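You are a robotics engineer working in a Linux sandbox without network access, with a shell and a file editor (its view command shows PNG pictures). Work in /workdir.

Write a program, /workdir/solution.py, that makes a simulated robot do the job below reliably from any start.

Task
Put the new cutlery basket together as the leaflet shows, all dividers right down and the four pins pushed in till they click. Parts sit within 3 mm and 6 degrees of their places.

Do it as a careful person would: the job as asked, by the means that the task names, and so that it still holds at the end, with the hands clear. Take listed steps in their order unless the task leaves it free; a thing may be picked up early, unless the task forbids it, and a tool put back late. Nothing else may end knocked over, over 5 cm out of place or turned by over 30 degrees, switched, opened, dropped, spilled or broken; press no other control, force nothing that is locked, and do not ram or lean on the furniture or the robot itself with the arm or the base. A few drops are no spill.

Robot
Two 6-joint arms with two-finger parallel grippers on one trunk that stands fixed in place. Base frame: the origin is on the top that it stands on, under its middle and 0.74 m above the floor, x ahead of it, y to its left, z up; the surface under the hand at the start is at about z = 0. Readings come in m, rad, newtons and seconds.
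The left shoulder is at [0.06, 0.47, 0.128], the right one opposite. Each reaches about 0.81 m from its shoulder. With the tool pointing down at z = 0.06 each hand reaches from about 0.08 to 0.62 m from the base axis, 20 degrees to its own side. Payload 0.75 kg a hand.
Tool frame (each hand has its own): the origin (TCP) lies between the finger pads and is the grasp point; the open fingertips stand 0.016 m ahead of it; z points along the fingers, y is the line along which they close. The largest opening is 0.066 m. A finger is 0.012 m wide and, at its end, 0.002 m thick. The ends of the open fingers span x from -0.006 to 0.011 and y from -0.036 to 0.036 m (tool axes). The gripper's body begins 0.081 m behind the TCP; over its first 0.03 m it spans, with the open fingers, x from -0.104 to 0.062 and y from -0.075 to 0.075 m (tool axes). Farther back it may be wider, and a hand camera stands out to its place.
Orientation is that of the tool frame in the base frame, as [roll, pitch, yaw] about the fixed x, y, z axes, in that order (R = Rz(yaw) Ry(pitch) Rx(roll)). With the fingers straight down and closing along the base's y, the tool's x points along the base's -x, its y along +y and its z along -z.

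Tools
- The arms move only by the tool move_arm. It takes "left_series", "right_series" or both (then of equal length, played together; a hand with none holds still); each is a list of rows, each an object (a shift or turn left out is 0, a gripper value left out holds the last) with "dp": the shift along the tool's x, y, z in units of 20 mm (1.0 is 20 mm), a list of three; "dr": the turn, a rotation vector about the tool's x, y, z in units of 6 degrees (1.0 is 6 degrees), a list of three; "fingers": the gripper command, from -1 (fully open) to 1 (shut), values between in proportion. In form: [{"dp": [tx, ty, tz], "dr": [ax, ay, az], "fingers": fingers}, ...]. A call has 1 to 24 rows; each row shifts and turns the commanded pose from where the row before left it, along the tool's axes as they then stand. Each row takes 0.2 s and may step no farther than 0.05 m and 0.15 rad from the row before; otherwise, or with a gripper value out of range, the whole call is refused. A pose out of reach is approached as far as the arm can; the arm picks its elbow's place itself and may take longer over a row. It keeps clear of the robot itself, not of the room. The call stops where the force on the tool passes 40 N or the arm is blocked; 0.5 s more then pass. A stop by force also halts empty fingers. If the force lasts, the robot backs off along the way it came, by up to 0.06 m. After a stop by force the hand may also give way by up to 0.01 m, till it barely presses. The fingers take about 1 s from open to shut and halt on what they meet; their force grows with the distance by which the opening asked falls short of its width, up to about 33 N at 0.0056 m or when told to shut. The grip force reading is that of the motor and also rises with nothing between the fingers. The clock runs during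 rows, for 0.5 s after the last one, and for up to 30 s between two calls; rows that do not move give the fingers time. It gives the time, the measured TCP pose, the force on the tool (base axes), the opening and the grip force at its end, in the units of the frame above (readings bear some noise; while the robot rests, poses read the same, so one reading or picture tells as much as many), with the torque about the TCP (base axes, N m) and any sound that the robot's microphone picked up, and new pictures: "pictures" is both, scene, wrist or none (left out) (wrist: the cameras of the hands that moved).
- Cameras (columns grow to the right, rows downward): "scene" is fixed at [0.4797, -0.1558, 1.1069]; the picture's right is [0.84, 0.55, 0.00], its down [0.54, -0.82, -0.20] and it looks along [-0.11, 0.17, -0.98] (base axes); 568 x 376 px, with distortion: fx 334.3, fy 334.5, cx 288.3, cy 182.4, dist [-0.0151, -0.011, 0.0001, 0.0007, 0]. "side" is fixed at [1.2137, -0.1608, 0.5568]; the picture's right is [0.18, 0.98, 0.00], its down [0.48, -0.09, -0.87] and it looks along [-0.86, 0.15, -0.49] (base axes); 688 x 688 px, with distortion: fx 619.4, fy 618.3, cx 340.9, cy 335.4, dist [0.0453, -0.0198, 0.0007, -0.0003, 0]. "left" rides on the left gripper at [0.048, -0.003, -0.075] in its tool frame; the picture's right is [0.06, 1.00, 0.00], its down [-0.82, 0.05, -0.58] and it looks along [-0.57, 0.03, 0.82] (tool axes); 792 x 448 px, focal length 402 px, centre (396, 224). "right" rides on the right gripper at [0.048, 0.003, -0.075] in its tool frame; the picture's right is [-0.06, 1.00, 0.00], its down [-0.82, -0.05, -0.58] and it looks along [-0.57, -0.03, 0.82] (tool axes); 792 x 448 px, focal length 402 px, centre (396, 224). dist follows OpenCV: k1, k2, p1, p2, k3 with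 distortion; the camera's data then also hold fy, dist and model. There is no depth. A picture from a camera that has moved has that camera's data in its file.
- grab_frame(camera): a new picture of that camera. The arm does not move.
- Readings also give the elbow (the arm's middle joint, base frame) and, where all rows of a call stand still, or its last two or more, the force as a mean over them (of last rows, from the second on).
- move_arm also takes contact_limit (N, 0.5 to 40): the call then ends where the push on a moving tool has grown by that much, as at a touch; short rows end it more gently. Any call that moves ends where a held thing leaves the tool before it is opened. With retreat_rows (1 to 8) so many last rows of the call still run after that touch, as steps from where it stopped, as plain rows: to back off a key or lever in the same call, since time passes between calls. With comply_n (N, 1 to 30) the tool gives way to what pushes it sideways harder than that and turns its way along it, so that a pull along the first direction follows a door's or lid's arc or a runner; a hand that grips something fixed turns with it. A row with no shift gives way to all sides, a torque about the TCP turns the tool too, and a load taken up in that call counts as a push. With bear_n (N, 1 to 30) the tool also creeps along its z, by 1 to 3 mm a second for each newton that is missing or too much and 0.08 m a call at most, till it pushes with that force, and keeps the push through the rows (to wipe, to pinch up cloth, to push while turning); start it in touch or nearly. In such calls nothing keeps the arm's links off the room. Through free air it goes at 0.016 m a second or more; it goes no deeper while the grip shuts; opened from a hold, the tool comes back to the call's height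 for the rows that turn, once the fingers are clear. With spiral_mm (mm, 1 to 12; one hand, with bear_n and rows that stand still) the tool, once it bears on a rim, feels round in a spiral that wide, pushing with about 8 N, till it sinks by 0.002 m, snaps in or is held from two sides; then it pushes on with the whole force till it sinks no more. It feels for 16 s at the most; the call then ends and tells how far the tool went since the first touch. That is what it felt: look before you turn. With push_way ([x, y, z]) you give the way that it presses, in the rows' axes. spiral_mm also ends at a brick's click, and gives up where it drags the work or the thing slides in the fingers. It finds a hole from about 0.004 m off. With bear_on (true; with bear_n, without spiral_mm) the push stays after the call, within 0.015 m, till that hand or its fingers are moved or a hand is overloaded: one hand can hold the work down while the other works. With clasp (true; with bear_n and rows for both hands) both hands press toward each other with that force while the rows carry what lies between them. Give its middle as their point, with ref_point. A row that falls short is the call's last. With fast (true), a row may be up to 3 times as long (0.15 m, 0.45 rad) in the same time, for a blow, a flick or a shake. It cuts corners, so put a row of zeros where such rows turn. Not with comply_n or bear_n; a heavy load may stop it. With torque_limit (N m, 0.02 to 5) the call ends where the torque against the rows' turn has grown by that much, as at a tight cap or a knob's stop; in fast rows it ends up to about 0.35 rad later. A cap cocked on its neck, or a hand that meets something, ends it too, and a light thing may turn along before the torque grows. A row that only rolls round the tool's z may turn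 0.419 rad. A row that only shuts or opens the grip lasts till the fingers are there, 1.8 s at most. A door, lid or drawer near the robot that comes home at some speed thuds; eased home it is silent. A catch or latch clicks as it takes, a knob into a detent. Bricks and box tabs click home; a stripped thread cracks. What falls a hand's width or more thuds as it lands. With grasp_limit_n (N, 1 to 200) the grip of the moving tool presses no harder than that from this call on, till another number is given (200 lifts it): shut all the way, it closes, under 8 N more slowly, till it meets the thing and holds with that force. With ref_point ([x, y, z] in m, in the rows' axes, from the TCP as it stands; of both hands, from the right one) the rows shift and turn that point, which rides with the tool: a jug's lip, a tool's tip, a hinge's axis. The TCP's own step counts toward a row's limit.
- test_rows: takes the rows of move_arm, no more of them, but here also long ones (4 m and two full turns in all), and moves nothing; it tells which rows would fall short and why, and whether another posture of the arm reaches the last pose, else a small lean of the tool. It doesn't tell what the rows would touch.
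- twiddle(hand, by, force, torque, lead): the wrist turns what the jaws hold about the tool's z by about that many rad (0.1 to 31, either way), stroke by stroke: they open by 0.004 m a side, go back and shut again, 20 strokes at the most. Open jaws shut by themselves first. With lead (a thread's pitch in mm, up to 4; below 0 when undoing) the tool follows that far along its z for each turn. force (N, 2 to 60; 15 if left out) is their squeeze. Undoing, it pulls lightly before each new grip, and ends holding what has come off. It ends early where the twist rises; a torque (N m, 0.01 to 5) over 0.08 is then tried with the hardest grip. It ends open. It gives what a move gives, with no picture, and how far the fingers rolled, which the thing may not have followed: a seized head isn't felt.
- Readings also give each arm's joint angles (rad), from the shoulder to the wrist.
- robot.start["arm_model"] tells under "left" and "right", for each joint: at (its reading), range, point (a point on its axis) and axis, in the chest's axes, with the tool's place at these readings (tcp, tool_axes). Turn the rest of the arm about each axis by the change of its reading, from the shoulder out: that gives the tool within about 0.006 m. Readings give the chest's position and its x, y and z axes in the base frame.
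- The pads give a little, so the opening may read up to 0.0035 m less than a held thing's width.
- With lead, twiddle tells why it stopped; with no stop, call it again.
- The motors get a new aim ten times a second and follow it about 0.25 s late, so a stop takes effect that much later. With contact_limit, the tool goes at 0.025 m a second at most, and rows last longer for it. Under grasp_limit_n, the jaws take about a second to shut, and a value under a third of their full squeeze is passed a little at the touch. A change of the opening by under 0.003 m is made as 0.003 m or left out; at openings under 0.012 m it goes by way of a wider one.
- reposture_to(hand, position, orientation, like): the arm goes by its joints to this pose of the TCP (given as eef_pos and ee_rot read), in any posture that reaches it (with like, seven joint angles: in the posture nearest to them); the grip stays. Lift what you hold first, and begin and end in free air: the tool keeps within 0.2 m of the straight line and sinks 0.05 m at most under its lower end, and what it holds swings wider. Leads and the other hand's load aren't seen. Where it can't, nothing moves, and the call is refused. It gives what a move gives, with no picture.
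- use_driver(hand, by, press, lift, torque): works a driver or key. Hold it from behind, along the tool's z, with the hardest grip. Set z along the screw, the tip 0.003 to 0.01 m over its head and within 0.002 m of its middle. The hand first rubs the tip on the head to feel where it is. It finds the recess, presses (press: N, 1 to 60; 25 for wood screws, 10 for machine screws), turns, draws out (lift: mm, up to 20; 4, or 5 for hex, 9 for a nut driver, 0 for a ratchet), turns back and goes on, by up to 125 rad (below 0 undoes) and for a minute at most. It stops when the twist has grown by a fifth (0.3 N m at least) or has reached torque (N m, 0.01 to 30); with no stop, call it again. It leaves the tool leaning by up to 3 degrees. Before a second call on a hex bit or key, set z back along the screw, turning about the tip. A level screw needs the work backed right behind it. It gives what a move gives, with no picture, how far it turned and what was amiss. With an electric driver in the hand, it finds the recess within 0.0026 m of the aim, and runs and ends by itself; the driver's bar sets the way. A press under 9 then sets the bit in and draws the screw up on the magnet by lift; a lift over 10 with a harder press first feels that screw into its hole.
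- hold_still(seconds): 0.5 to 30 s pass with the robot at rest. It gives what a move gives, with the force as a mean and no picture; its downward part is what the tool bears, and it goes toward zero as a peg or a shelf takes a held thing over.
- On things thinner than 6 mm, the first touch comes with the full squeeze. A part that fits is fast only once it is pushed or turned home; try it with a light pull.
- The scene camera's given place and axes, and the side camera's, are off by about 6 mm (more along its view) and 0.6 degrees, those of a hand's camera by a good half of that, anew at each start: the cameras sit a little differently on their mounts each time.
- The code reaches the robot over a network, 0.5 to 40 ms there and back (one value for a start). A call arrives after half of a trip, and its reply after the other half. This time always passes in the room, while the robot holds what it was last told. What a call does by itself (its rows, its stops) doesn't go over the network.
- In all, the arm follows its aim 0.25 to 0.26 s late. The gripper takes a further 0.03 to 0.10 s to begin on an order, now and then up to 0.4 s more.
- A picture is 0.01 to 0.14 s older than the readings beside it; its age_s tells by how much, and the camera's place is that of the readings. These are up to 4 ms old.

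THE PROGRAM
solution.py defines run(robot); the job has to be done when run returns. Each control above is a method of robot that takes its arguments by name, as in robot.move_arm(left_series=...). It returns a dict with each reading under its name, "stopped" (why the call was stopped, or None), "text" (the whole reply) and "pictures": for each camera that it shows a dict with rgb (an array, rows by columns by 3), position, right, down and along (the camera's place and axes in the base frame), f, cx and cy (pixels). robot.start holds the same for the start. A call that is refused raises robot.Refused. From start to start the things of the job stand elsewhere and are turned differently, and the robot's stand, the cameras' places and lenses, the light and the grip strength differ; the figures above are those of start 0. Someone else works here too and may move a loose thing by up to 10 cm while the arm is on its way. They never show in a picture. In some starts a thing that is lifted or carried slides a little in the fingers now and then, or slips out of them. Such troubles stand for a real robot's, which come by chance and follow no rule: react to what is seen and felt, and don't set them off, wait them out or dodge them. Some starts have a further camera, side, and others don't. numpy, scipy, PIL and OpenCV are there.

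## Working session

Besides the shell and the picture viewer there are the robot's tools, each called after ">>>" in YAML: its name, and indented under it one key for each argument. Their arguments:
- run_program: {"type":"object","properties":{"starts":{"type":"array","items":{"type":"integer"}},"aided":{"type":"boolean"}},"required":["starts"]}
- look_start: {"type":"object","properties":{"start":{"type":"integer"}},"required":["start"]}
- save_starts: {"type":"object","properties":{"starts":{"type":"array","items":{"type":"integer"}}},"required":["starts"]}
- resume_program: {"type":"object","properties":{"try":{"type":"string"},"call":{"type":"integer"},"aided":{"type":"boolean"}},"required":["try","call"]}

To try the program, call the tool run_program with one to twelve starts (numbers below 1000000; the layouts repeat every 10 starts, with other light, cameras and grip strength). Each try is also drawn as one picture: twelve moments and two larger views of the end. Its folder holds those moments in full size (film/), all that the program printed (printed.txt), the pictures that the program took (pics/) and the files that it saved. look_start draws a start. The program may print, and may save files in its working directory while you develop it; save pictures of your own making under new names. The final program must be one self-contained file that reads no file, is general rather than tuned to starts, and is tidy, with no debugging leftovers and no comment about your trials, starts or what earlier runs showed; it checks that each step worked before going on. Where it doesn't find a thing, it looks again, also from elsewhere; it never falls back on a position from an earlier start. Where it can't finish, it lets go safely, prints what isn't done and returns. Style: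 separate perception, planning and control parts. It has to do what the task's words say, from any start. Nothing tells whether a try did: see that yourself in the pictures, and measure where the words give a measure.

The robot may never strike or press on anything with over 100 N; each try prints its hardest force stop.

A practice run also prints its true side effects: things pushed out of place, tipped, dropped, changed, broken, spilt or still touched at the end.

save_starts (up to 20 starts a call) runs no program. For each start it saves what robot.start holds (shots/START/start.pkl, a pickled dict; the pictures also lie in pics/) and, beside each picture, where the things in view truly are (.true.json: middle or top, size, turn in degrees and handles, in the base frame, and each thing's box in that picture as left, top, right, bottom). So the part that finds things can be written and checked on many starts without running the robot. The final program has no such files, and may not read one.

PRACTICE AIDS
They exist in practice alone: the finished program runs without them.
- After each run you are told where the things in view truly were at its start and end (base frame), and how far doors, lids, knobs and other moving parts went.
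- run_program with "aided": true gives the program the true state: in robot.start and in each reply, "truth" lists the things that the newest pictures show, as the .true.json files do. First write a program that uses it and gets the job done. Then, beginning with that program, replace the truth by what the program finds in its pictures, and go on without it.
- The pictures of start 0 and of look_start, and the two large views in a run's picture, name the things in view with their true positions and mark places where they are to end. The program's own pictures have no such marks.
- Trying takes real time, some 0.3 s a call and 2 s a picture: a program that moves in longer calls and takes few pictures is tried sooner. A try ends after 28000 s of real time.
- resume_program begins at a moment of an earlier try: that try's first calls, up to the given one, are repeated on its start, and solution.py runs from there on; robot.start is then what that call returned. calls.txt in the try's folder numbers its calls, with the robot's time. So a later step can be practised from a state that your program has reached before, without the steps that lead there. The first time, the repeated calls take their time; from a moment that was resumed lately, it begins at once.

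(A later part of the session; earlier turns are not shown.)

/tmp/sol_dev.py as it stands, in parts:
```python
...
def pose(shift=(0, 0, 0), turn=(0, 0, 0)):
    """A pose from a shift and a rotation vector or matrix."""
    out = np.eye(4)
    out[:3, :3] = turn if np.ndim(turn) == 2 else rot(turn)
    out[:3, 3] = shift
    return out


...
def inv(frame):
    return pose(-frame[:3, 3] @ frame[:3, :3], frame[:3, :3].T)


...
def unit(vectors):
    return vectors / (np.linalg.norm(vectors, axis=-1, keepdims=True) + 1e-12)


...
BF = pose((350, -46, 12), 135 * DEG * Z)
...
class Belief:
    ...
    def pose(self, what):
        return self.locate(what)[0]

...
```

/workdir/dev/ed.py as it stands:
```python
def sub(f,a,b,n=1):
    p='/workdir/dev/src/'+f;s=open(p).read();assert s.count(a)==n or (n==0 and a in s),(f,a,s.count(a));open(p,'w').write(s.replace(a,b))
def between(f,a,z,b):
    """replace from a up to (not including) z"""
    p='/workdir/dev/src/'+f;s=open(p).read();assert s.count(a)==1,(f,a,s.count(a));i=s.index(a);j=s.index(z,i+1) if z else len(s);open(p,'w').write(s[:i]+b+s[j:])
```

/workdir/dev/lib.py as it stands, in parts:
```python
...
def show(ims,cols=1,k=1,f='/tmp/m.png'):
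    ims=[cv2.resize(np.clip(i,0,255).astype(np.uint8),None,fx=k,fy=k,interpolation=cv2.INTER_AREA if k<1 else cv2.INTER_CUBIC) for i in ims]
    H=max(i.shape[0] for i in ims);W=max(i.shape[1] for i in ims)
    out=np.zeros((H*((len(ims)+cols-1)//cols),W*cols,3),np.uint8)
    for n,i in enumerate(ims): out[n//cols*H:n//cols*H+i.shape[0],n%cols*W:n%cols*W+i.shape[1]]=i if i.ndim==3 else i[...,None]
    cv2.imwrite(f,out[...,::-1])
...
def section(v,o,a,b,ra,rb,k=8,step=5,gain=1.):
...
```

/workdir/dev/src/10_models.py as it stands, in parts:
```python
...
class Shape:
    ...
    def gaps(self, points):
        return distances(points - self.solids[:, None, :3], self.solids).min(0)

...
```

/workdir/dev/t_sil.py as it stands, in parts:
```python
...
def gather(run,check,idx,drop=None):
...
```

View /tmp/m.png

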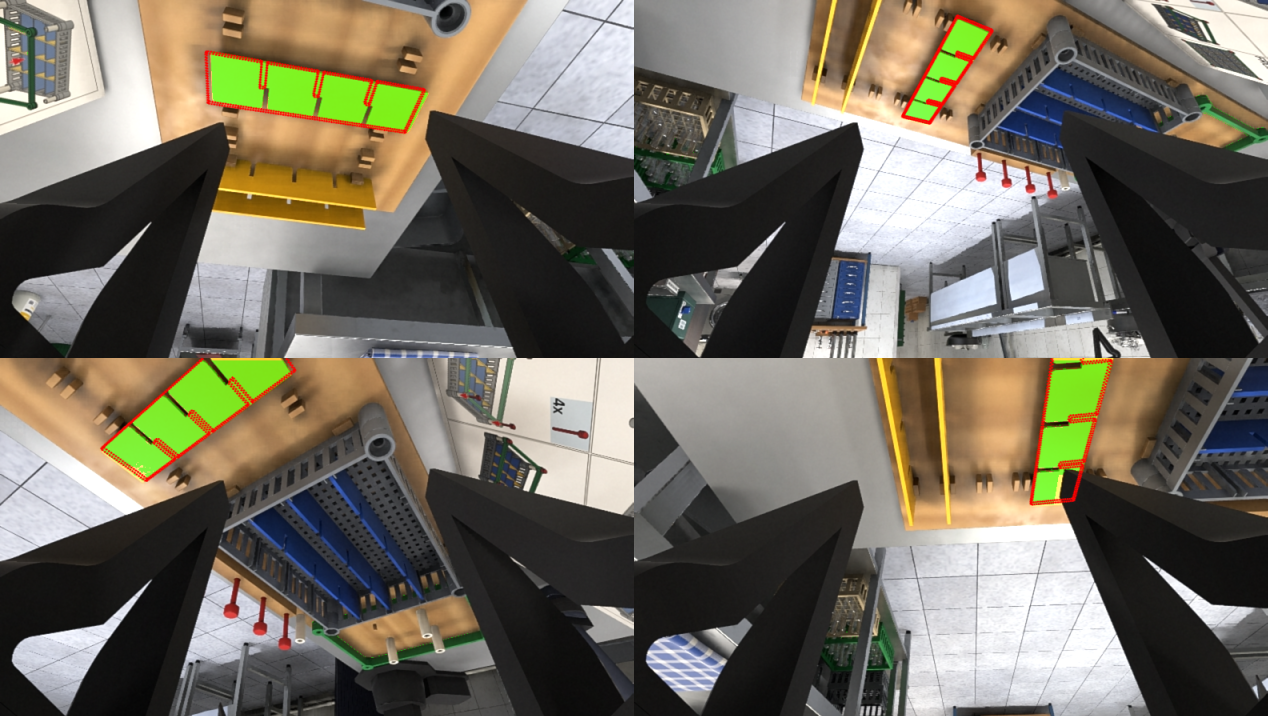

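```bash
cd /workdir/dev && cat > /tmp/e4.py <<'EOF'
import sys; sys.path.insert(0,'/workdir/dev')
from ed import *
between('10_models.py','        """Points spread evenly','    @staticmethod','''        """Points spread evenly over the open surface, in random order, and the normals there."""
        points = np.random.default_rng(0).uniform(-self.half - 1, self.half + 1, (200000, 3))
        points = points[np.abs(self.gaps(points) - 0.25) < 0.2][:2000]
        normals = unit(np.transpose([self.gaps(points + 0.01 * axis) - self.gaps(points) for axis in (X, Y, Z)]))
        is_open = self.gaps(points + 6 * normals) > 2
        return (points - 0.25 * normals)[is_open], normals[is_open]

''')
EOF
python3 /tmp/e4.py; LOUD= python3 t_sil.py 017_start104 219 SHORT 221,224,229,231 2>&1 | tail -6;  LOUD= python3 t_sil.py 017_start103 78 LONG 81,92,93,97 2>&1 | tail -6
```

```text
[-245.26  -35.72   29.85] x [-0.01  1.   -0.01] z [1.   0.01 0.03] 11 1.6s
[-245.32  -35.86   29.51] x [-0.01  1.   -0.01] z [1.   0.01 0.04] 11 1.6s
[-245.37  -35.84   29.77] x [ 0.01 -1.   -0.  ] z [ 1.    0.01 -0.01] 11 1.7s
[-245.6   -35.88   29.38] x [ 0.01 -1.   -0.01] z [1.   0.01 0.  ] 11.1 1.6s
[-245.87  -35.63   29.38] x [ 0.02 -1.   -0.  ] z [ 1.    0.02 -0.01] 11 1.6s
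[-245.27  -35.86   29.73] x [-0.01  1.   -0.  ] z [1.   0.01 0.03] 11 1.7s
[ -8.22 -25.38  33.73] x [ 1.   -0.01 -0.01] z [0.01 0.78 0.63] 8.43 1.7s
[ -7.5  -25.21  34.13] x [ 1.    0.   -0.01] z [0.   0.79 0.61] 8.36 1.5s
[ -5.59 -25.86  33.2 ] x [-1.    0.01  0.  ] z [-0.01 -0.77 -0.64] 8.48 1.5s
[ -7.99 -25.64  33.41] x [ 1. -0. -0.] z [0.01 0.78 0.63] 8.44 1.5s
[ -7.93 -25.17  33.69] x [ 1.   -0.   -0.01] z [0.01 0.78 0.62] 8.41 1.5s
[ -7.99 -25.5   32.87] x [ 1.   -0.   -0.01] z [0.01 0.78 0.63] 8.38 1.5s
```

View /tmp/m.png

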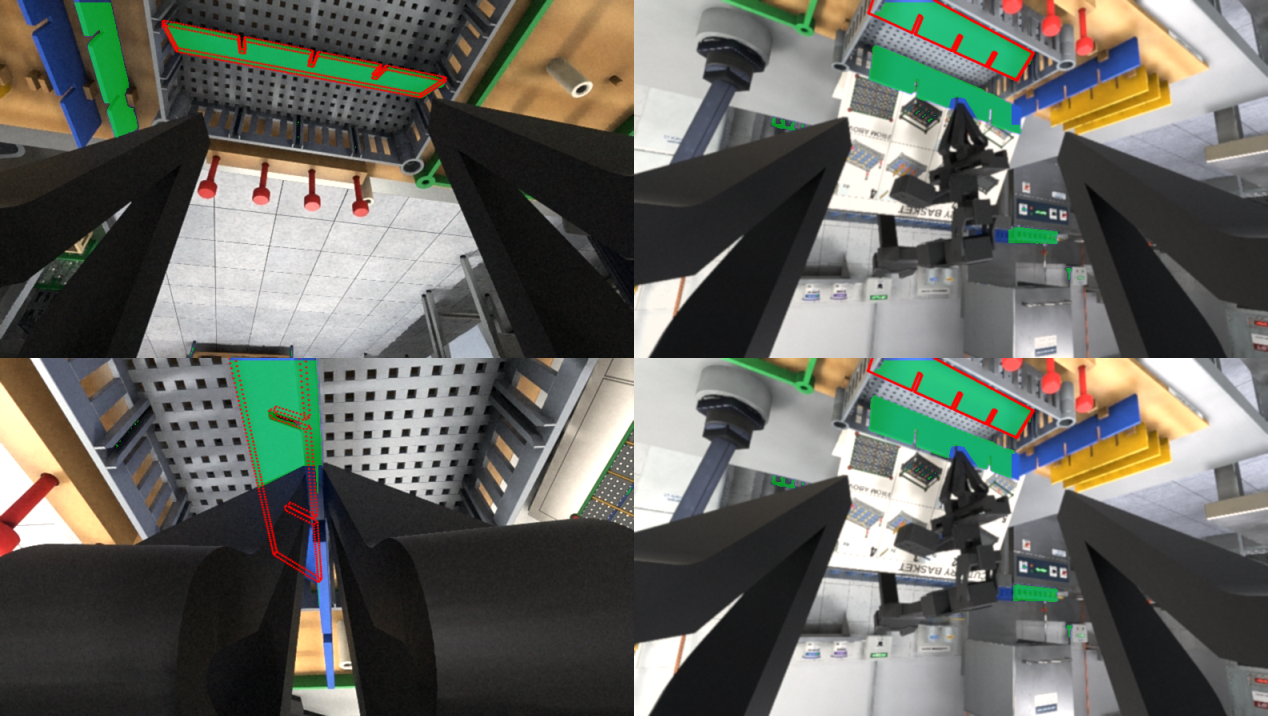

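```bash
cd /workdir/dev && cat > /tmp/clips.py <<'EOF'
import sys;sys.path.insert(0,'/workdir/dev')
from t_sil import *
job,V=gather('017_start104',219,[221,224,229,231,233,235,237,238,241,243])
b=job.belief;D=BF@inv(b.pose(job.planner.basket))
for v in V: v.frame=D@v.frame;v.free[:]=1
ims=[]
for k in (0,2,3):
    ims.append(section(V[k],(0,0,28),(1,0,0),(0,1,0),(-340,-170),(20,80),k=4,step=10,gain=1.1))
for k in (0,1,3):
    ims.append(section(V[k],(0,0,28),(1,0,0),(0,1,0),(-340,-170),(-140,-80),k=4,step=10,gain=1.1))
show([ims[i] for i in (0,3,1,4,2,5)],2,.95)
print([toB(v.frame)[:3] for v in V[:4]])
EOF
LOUD= python3 /tmp/clips.py
```

```text
[array([-73.79,   6.43, 304.02]), array([-394.89,  278.52,  391.18]), array([-293.61,  138.22,  319.39]), array([-348.19,  115.39,  319.02])]
```

View /tmp/m.png

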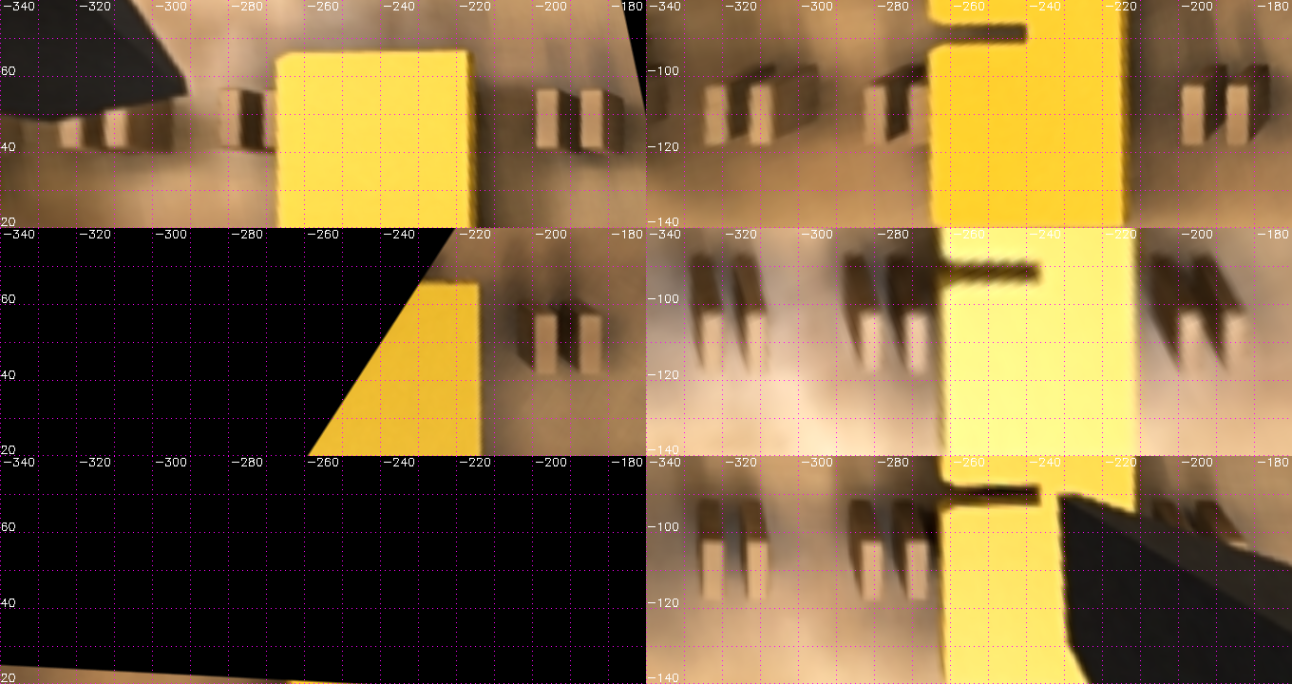

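```bash
cd /workdir && wc -l dev/src/*.py
```

```text
    90 dev/src/00_head.py
    65 dev/src/05_dev.py
   182 dev/src/10_models.py
   236 dev/src/20_belief.py
   294 dev/src/22_view.py
   125 dev/src/24_tracker.py
   217 dev/src/26_search.py
   346 dev/src/30_plan.py
   186 dev/src/40_control.py
   176 dev/src/45_scout.py
   346 dev/src/50_job.py
  2263 total
```

```bash
cd /workdir && cat dev/src/00_head.py dev/src/05_dev.py dev/src/10_models.py
```

```text
"""Puts the cutlery basket together: long dividers, short dividers, corner posts, rim, locking pins.

Lengths are in mm and angles in rad; poses are 4 x 4 matrices in the robot's base frame.
The file has five parts: models, perception, planning, control and the job itself.
"""
import collections
import contextlib
import functools
import itertools

import cv2
import numpy as np
from scipy.spatial import cKDTree
from scipy.spatial.distance import cdist
from scipy.spatial.transform import Rotation

HANDS = ("left", "right")
OTHER = {"left": "right", "right": "left"}
DEG = np.pi / 180
X, Y, Z = np.eye(3)


class Trouble(Exception):
    """A step could not be done."""


class Brushed(Trouble):
    """An arm's links have touched something."""


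class Cramped(Trouble):
    """No arm has room for a step."""


def rot(turn):
    return cv2.Rodrigues(np.asarray(turn, float))[0]


def pose(shift=(0, 0, 0), turn=(0, 0, 0)):
    """A pose from a shift and a rotation vector or matrix."""
    out = np.eye(4)
    out[:3, :3] = turn if np.ndim(turn) == 2 else rot(turn)
    out[:3, 3] = shift
    return out


def log(frame):
    """The shift and the rotation vector of a pose."""
    return np.r_[frame[:3, 3], Rotation.from_matrix(frame[:3, :3]).as_rotvec()]


def inv(frame):
    return pose(-frame[:3, 3] @ frame[:3, :3], frame[:3, :3].T)


def carry(frame, points):
    return np.asarray(points, float) @ frame[:3, :3].T + frame[:3, 3]


def raised(frame, height):
    return pose(height * Z) @ frame


def adjoint(frame):
    """Maps a small motion (shift, turn) in a frame's own axes to its parent's."""
    out = np.zeros((6, 6))
    out[:3, :3] = out[3:, 3:] = frame[:3, :3]
    out[:3, 3:] = np.cross(frame[:3, 3], frame[:3, :3].T).T
    return out


def spread(shift, turn):
    """Standard deviations along (mm) and about (degrees) three axes."""
    return np.r_[np.broadcast_to(shift, 3), np.broadcast_to(turn, 3) * DEG]


def unit(vectors):
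    return vectors / (np.linalg.norm(vectors, axis=-1, keepdims=True) + 1e-12)


def ramp(values, zero, one):
    return np.clip((values - zero) / (one - zero), 0, 1)


def heading(vector):
    return np.arctan2(vector[1], vector[0])


def wrap(angle):
    return (angle + np.pi) % (2 * np.pi) - np.pi
import pickle, os, sys, time, traceback, io
np.set_printoptions(precision=1, suppress=True, linewidth=200)
BF = pose((350, -46, 12), 135 * DEG * Z)
NOTES, SERVO, LAST, LOG = [], [], {}, []
RESUME = STOP = None
HOOK = {}
T0 = time.time()
def note(*words):
    NOTES.append("%d " % len(LOG) + " ".join(str(w) for w in words))
    if os.environ.get("LOUD"): print(NOTES[-1])
def where(T):
    l = log(inv(BF) @ T)
    return "(%.0f,%.0f,%.0f|%.0f)" % (l[0], l[1], l[2] + 12, l[5] / DEG)
def seen(job, views, part, found):
    note("   see", "".join(v.hand[0] for v in views), part.shape.name[:2], [round(float(s), 2) for s in found[part]], " ".join(p.shape.name[:2] + "".join(str(min(9, int(s * 10))) for s in f) for p, f in found.items() if f and p is not part))
    if "seen" in HOOK: HOOK["seen"](job, views, part, found)
class Logged:
    def __init__(self, robot):
        self._r, self.start, self.Refused = robot, robot.start, robot.Refused
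    def __getattr__(self, name):
        def call(**kw):
            r = getattr(self._r, name)(**kw)
            s = dict(r)
            if r.get("pictures"): s["pictures"] = {c: {k: v for k, v in p.items() if k != "rgb"} for c, p in r["pictures"].items()}
            LOG.append((name, kw, s)); LAST.update(s)
            ex = [l for l in r.get("text", "").split("\n") if l and not l.startswith(("t:", "left_", "right_", "chest", "left joints", "right joints", "hardest press", "stops so far"))]
            if ex and name != "grab_frame": note("!!", ex)
            return r
        return call
def dumps(job):
    G = globals()
    names = {id(v): k for k, v in G.items() if isinstance(v, Shape) or (isinstance(v, type) and v.__module__ == Part.__module__)}
    names.update({id(h): "STEPS[%d]" % k for k, h in enumerate(STEPS)}); names[id(job.scout.robot)] = "robot"
    class P(pickle.Pickler):
        def persistent_id(self, o): return names.get(id(o))
    f = io.BytesIO(); P(f).dump(job); return f.getvalue()
def loads(data, robot):
    class U(pickle.Unpickler):
        def persistent_load(self, n): return robot if n == "robot" else eval(n, globals())
    return U(io.BytesIO(data)).load()
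CHECK = {}
class Stop(BaseException): pass
def checkpoint(job, handling):
    n = len(LOG) + (RESUME[1] if RESUME else 0)
    if n in CHECK: return
    CHECK[n] = (len(LOG), dumps(job)); note("CHECKPOINT", n, "%.0fs" % (time.time() - T0))
    if STOP and STOP(job, handling): raise Stop()
def dev_run(robot):
    robot = Logged(robot)
    start = dict(robot.start); job = None
    try:
        if RESUME:
            job = loads(pickle.load(open("/workdir/runs/%s/log.pkl" % RESUME[0], "rb"))["check"][RESUME[1]][1], robot)
        else:
            job = Job(robot)
        job.work()
    except Stop:
        note("stop")
    except BaseException:
        note(traceback.format_exc()[-1200:])
    if not os.environ.get("REPLAY"):
        pickle.dump(dict(start=start, log=LOG, servo=SERVO, check=CHECK, resume=RESUME), open("log.pkl", "wb"))
        open("notes.txt", "w").write("\n".join(NOTES) + "\n")
        print(NOTES[-1][-600:], "\n%d calls %d pictures %.0f s" % (len(LOG), sum(n == "grab_frame" for n, _, _ in LOG), time.time() - T0))
    return job
# ======================================================================================
# Models: the parts of the kit and the robot's arms
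# ======================================================================================

def box(x, y, z):
    """A solid from three (low, high) spans: middle, half sizes and a flag for round."""
    spans = np.array([x, y, z], float)
    return np.r_[spans.mean(1), np.ptp(spans, axis=1) / 2, 0]


def cylinder(x, y, radius, z):
    return np.array([x, y, np.mean(z), radius, radius, np.ptp(z) / 2, 1])


def distances(local, solids):
    """Signed distances of points (solid, point, xyz), each in its solid's own frame."""
    half, is_round = solids[:, None, 3:6], solids[:, None, 6] > 0
    over = np.abs(local) - half
    over[..., 0] = np.where(is_round, np.hypot(local[..., 0], local[..., 1]) - half[..., 0], over[..., 0])
    over[..., 1] = np.where(is_round, -1e3, over[..., 1])
    return np.linalg.norm(np.maximum(over, 0), axis=-1) + np.minimum(over.max(-1), 0)


class Shape:
    """A rigid thing made of boxes and upright cylinders, with sample points along its edges."""

    def __init__(self, name, colour, solids, spacing, bore=0):
        self.name, self.colour, self.solids = name, colour, np.array(solids)
        self.half = (np.abs(self.solids[:, :3]) + self.solids[:, 3:6]).max(0)
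        self.is_round = bool(self.solids[:, 6].all())
        samples = np.concatenate([self._edge_samples(solid, spacing) for solid in self.solids])
        for face in (2, 3):
            samples = samples[self.gaps(samples[:, 0] + 0.3 * samples[:, face]) > 0.1]
        if bore:
            mouths = self._edge_samples(cylinder(0, 0, bore, (-self.half[2], self.half[2])), spacing)
            samples = np.concatenate([samples, mouths[mouths[:, 2, 2] != 0] * np.array([1, 1, 1, -1])[:, None]])
        self.points, self.tangents, self.face_a, self.face_b = samples.transpose(1, 0, 2)

    def gaps(self, points):
        return distances(points - self.solids[:, None, :3], self.solids).min(0)

    def skin(self):
        """Points spread evenly over the open surface, in random order, and the normals there."""
        points = np.random.default_rng(0).uniform(-self.half - 1, self.half + 1, (200000, 3))
        points = points[np.abs(self.gaps(points) - 0.25) < 0.2][:2000]
        normals = unit(np.transpose([self.gaps(points + 0.01 * axis) - self.gaps(points) for axis in (X, Y, Z)]))
        is_open = self.gaps(points + 6 * normals) > 2
        return (points - 0.25 * normals)[is_open], normals[is_open]

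    @staticmethod
    def _edge_samples(solid, spacing):
        """Rows of point, tangent and the normals of the two faces that meet there."""
        if solid[6]:
            angles = np.arange(40) * np.pi / 20
            corners = np.c_[np.cos(angles), np.sin(angles), 0 * angles] * solid[3] * 1.001
        else:
            corners = np.array([[1, 1, 0], [-1, 1, 0], [-1, -1, 0], [1, -1, 0]]) * solid[3:6]
        sides = np.roll(corners, -1, axis=0) - corners
        normals = unit(np.cross(sides, Z))
        up = solid[5] * Z
        rows = []
        for k, corner in enumerate(corners + solid[:3]):
            for start, span, face_a, face_b in ((corner + up, sides[k], Z, normals[k]),
                                                (corner - up, sides[k], -Z, normals[k]),
                                                (corner - up, 2 * up, normals[k - 1], normals[k])):
                count = max(1, round(np.linalg.norm(span) / (spacing if face_a[2] else min(spacing, 2.5))))
                rows += [(start + span * (i + 0.5) / count, unit(span), face_a, face_b) for i in range(count)]
        return np.array(rows)


def divider(name, colour, half_length, cuts, cut_side):
    """A plate 4 mm thick and 50 mm high with half-height cuts in its upper (1) or lower (-1) edge."""
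    ends = [-half_length, *[cut + side for cut in cuts for side in (-2.5, 2.5)], half_length]
    teeth = [box(ends[i:i + 2], (-2, 2), (0, 25 * cut_side)) for i in range(0, len(ends), 2)]
    return Shape(name, colour, [box((-half_length, half_length), (-2, 2), (0, -25 * cut_side)), *teeth], 2.5)


def frame_solids(thickness, radius, z, lift=0):
    """Four straight sides joined by four round corners, as the basket and its rim have."""
    x, y, t = *CORNERS[0], thickness / 2
    return ([box((-x, x), (s * y - t, s * y + t), (z[0] + lift, z[1])) for s in (-1, 1)]
            + [box((s * x - t, s * x + t), (-y, y), (z[0] + lift, z[1])) for s in (-1, 1)]
            + [cylinder(*corner, radius, z) for corner in CORNERS])


# The basket's own frame lies under its middle, with x along its long sides.
CORNERS = np.array([(135, 105), (-135, 105), (-135, -105), (135, -105)], float)
LONG_SLOTS, SHORT_SLOTS = (-51.5, 0, 51.5), (-66.5, 0, 66.5)
BOARD_TOP, FLOOR_TOP, WALL_TOP = 12, 5, 60
HOLE_PITCH = np.array([11.9, 11.85])
FLOOR_HOLES = np.array([(*(HOLE_PITCH * (i, j + 0.5)), FLOOR_TOP) for i in range(-10, 11) for j in range(-8, 8)])

BASKET = Shape("basket", "grey", frame_solids(4, 13.4, (0, WALL_TOP))
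               + [box((-135, 135), (-105, 105), (0, FLOOR_TOP))], 4)
LONG = divider("long divider", "blue", 132, SHORT_SLOTS, 1)
SHORT = divider("short divider", "yellow", 102, LONG_SLOTS, -1)
POST = Shape("post", "white", [cylinder(0, 0, 9, (-25, 25))], 1.5, bore=4.6)
RIM = Shape("rim", "green", frame_solids(6, 13.5, (-10, 10), 2), 5)
PIN = Shape("pin", "red", [cylinder(0, 0, 8.4, (42.3, 44)), cylinder(0, 0, 10, (32, 42.3)),
                           cylinder(0, 0, 3.8, (-44, 32))], 1.5)

# Things to keep clear of. The leaflet leans back from its lower edge, which lies along its x.
LEAFLET = Shape("leaflet", "grey", [box((-210, 210), (-2, 2), (0, 305))], 100)
LEAFLET_LEAN = pose(turn=-29.5 * DEG * X)
TRUNK = Shape("trunk", "grey", [cylinder(0, 0, 24, (0, 1000)), cylinder(0, 0, 50, (0, 110))], 1000)
HOLDERS = {PIN: Shape("block", "wood", [cylinder(0, 0, 21, (-44, -12))], 100),
           POST: Shape("peg", "wood", [cylinder(0, 0, 5, (-25, -9))], 100)}


class Linkage:
    """The six joints of one arm: waist, shoulder, elbow, forearm roll, wrist pitch, wrist roll."""
    JOINTS = [0, 1, 3, 4, 5, 6]
    CRANK, UPPER, FORE, HAND = 59.6, 300, 300, 199.8

    def __init__(self, start, hand):
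        model = start["arm_model"][hand]
        self.sense = np.sign(model["axis"][0][2])
        self.shoulder = 1000 * (np.array(start["chest position"]) + model["point"][1])
        self.limits = np.array(model["range"])[self.JOINTS]
        self.axes = [self.sense * Z, Y, Y, self.sense * Z, Y, self.sense * Z]
        self.links = np.array([0 * Z, (self.CRANK, 0, self.UPPER), 0 * Z, self.FORE * Z, 0 * Z, self.HAND * Z])

    def forward(self, q):
        """The tool's pose, and a point and the axis of each joint."""
        turn, place, points, axes = np.eye(3), self.shoulder, [], []
        for angle, axis, link in zip(q, self.axes, self.links):
            points.append(place)
            axes.append(turn @ axis)
            turn = turn @ rot(angle * axis)
            place = place + turn @ link
        return pose(place, turn), np.array(points), np.array(axes)

    def jacobian(self, q, about):
        """How each joint shifts and turns a point that rides with the tool."""
        _, points, axes = self.forward(q)
        return np.vstack([np.cross(axes, about - points).T, axes.T])

    def inverse(self, tool):
        """The joint angles for a pose of the tool, elbow up, or None if it is out of reach."""
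        wrist = tool[:3, 3] - self.HAND * tool[:3, 2] - self.shoulder
        upper, crank = np.hypot(self.CRANK, self.UPPER), np.arctan2(self.CRANK, self.UPPER)
        cosine = (wrist @ wrist - upper ** 2 - self.FORE ** 2) / (2 * upper * self.FORE)
        if abs(cosine) >= 1:
            return None
        bend, waist = np.arccos(cosine), heading(wrist)
        shoulder = (np.arctan2(np.hypot(*wrist[:2]), wrist[2]) - crank
                    - np.arctan2(self.FORE * np.sin(bend), upper + self.FORE * cosine))
        rest = (rot(waist * Z) @ rot((shoulder + bend + crank) * Y)).T @ tool[:3, :3]
        roll, pitch, spin = heading(rest[:2, 2]), np.arccos(np.clip(rest[2, 2], -1, 1)), heading(rest[2] * (-1, 1, 0))
        return np.array([waist * self.sense, shoulder, bend + crank, roll * self.sense, pitch, spin * self.sense])

    def extension(self, q):
        """How far the wrist stands out from the waist's axis."""
        return self.UPPER * np.sin(q[1]) + self.CRANK * np.cos(q[1]) + self.FORE * np.sin(q[1] + q[2])

    def weight_torques(self, q):
        """The torque (N m) that the arm's own weight puts on each joint."""
        tool, points, axes = self.forward(q)
        torques = np.zeros(6)
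        for middle, mass, joints in (((points[1] + points[2]) / 2, 0.8, 2), ((points[2] + points[4]) / 2, 0.7, 3),
                                     (0.6 * points[4] + 0.4 * tool[:3, 3], 0.9, 6)):
            lever = (middle - points[:joints]) / 1000
            torques[:joints] += 9.81 * mass * (lever[:, 0] * axes[:joints, 1] - lever[:, 1] * axes[:joints, 0])
        return torques


FINGERTIP, FINGER_WIDTH = 16, 12


def block(x, y, z):
    return np.array(list(itertools.product(x, y, z)), float)


def finger_hulls(gap):
    """Corner points of the convex pieces of both fingers, in the tool's frame."""
    blade = np.vstack([block((-4.5, 6), (-0.3, 2), [17.5]), block((-20, 26), (-0.3, 43), [-81])])
    root = block((-25, 31), (5, 50), (-81, -51))
    return [(piece + Y * gap / 2) * (1, side, 1) for side in (-1, 1) for piece in (blade, root)]


GRIPPER_HULLS = [block((-30, 30), (-78, 78), (-78, -125)), block((-104, 62), (-28, 28), (-72, -135))]
```

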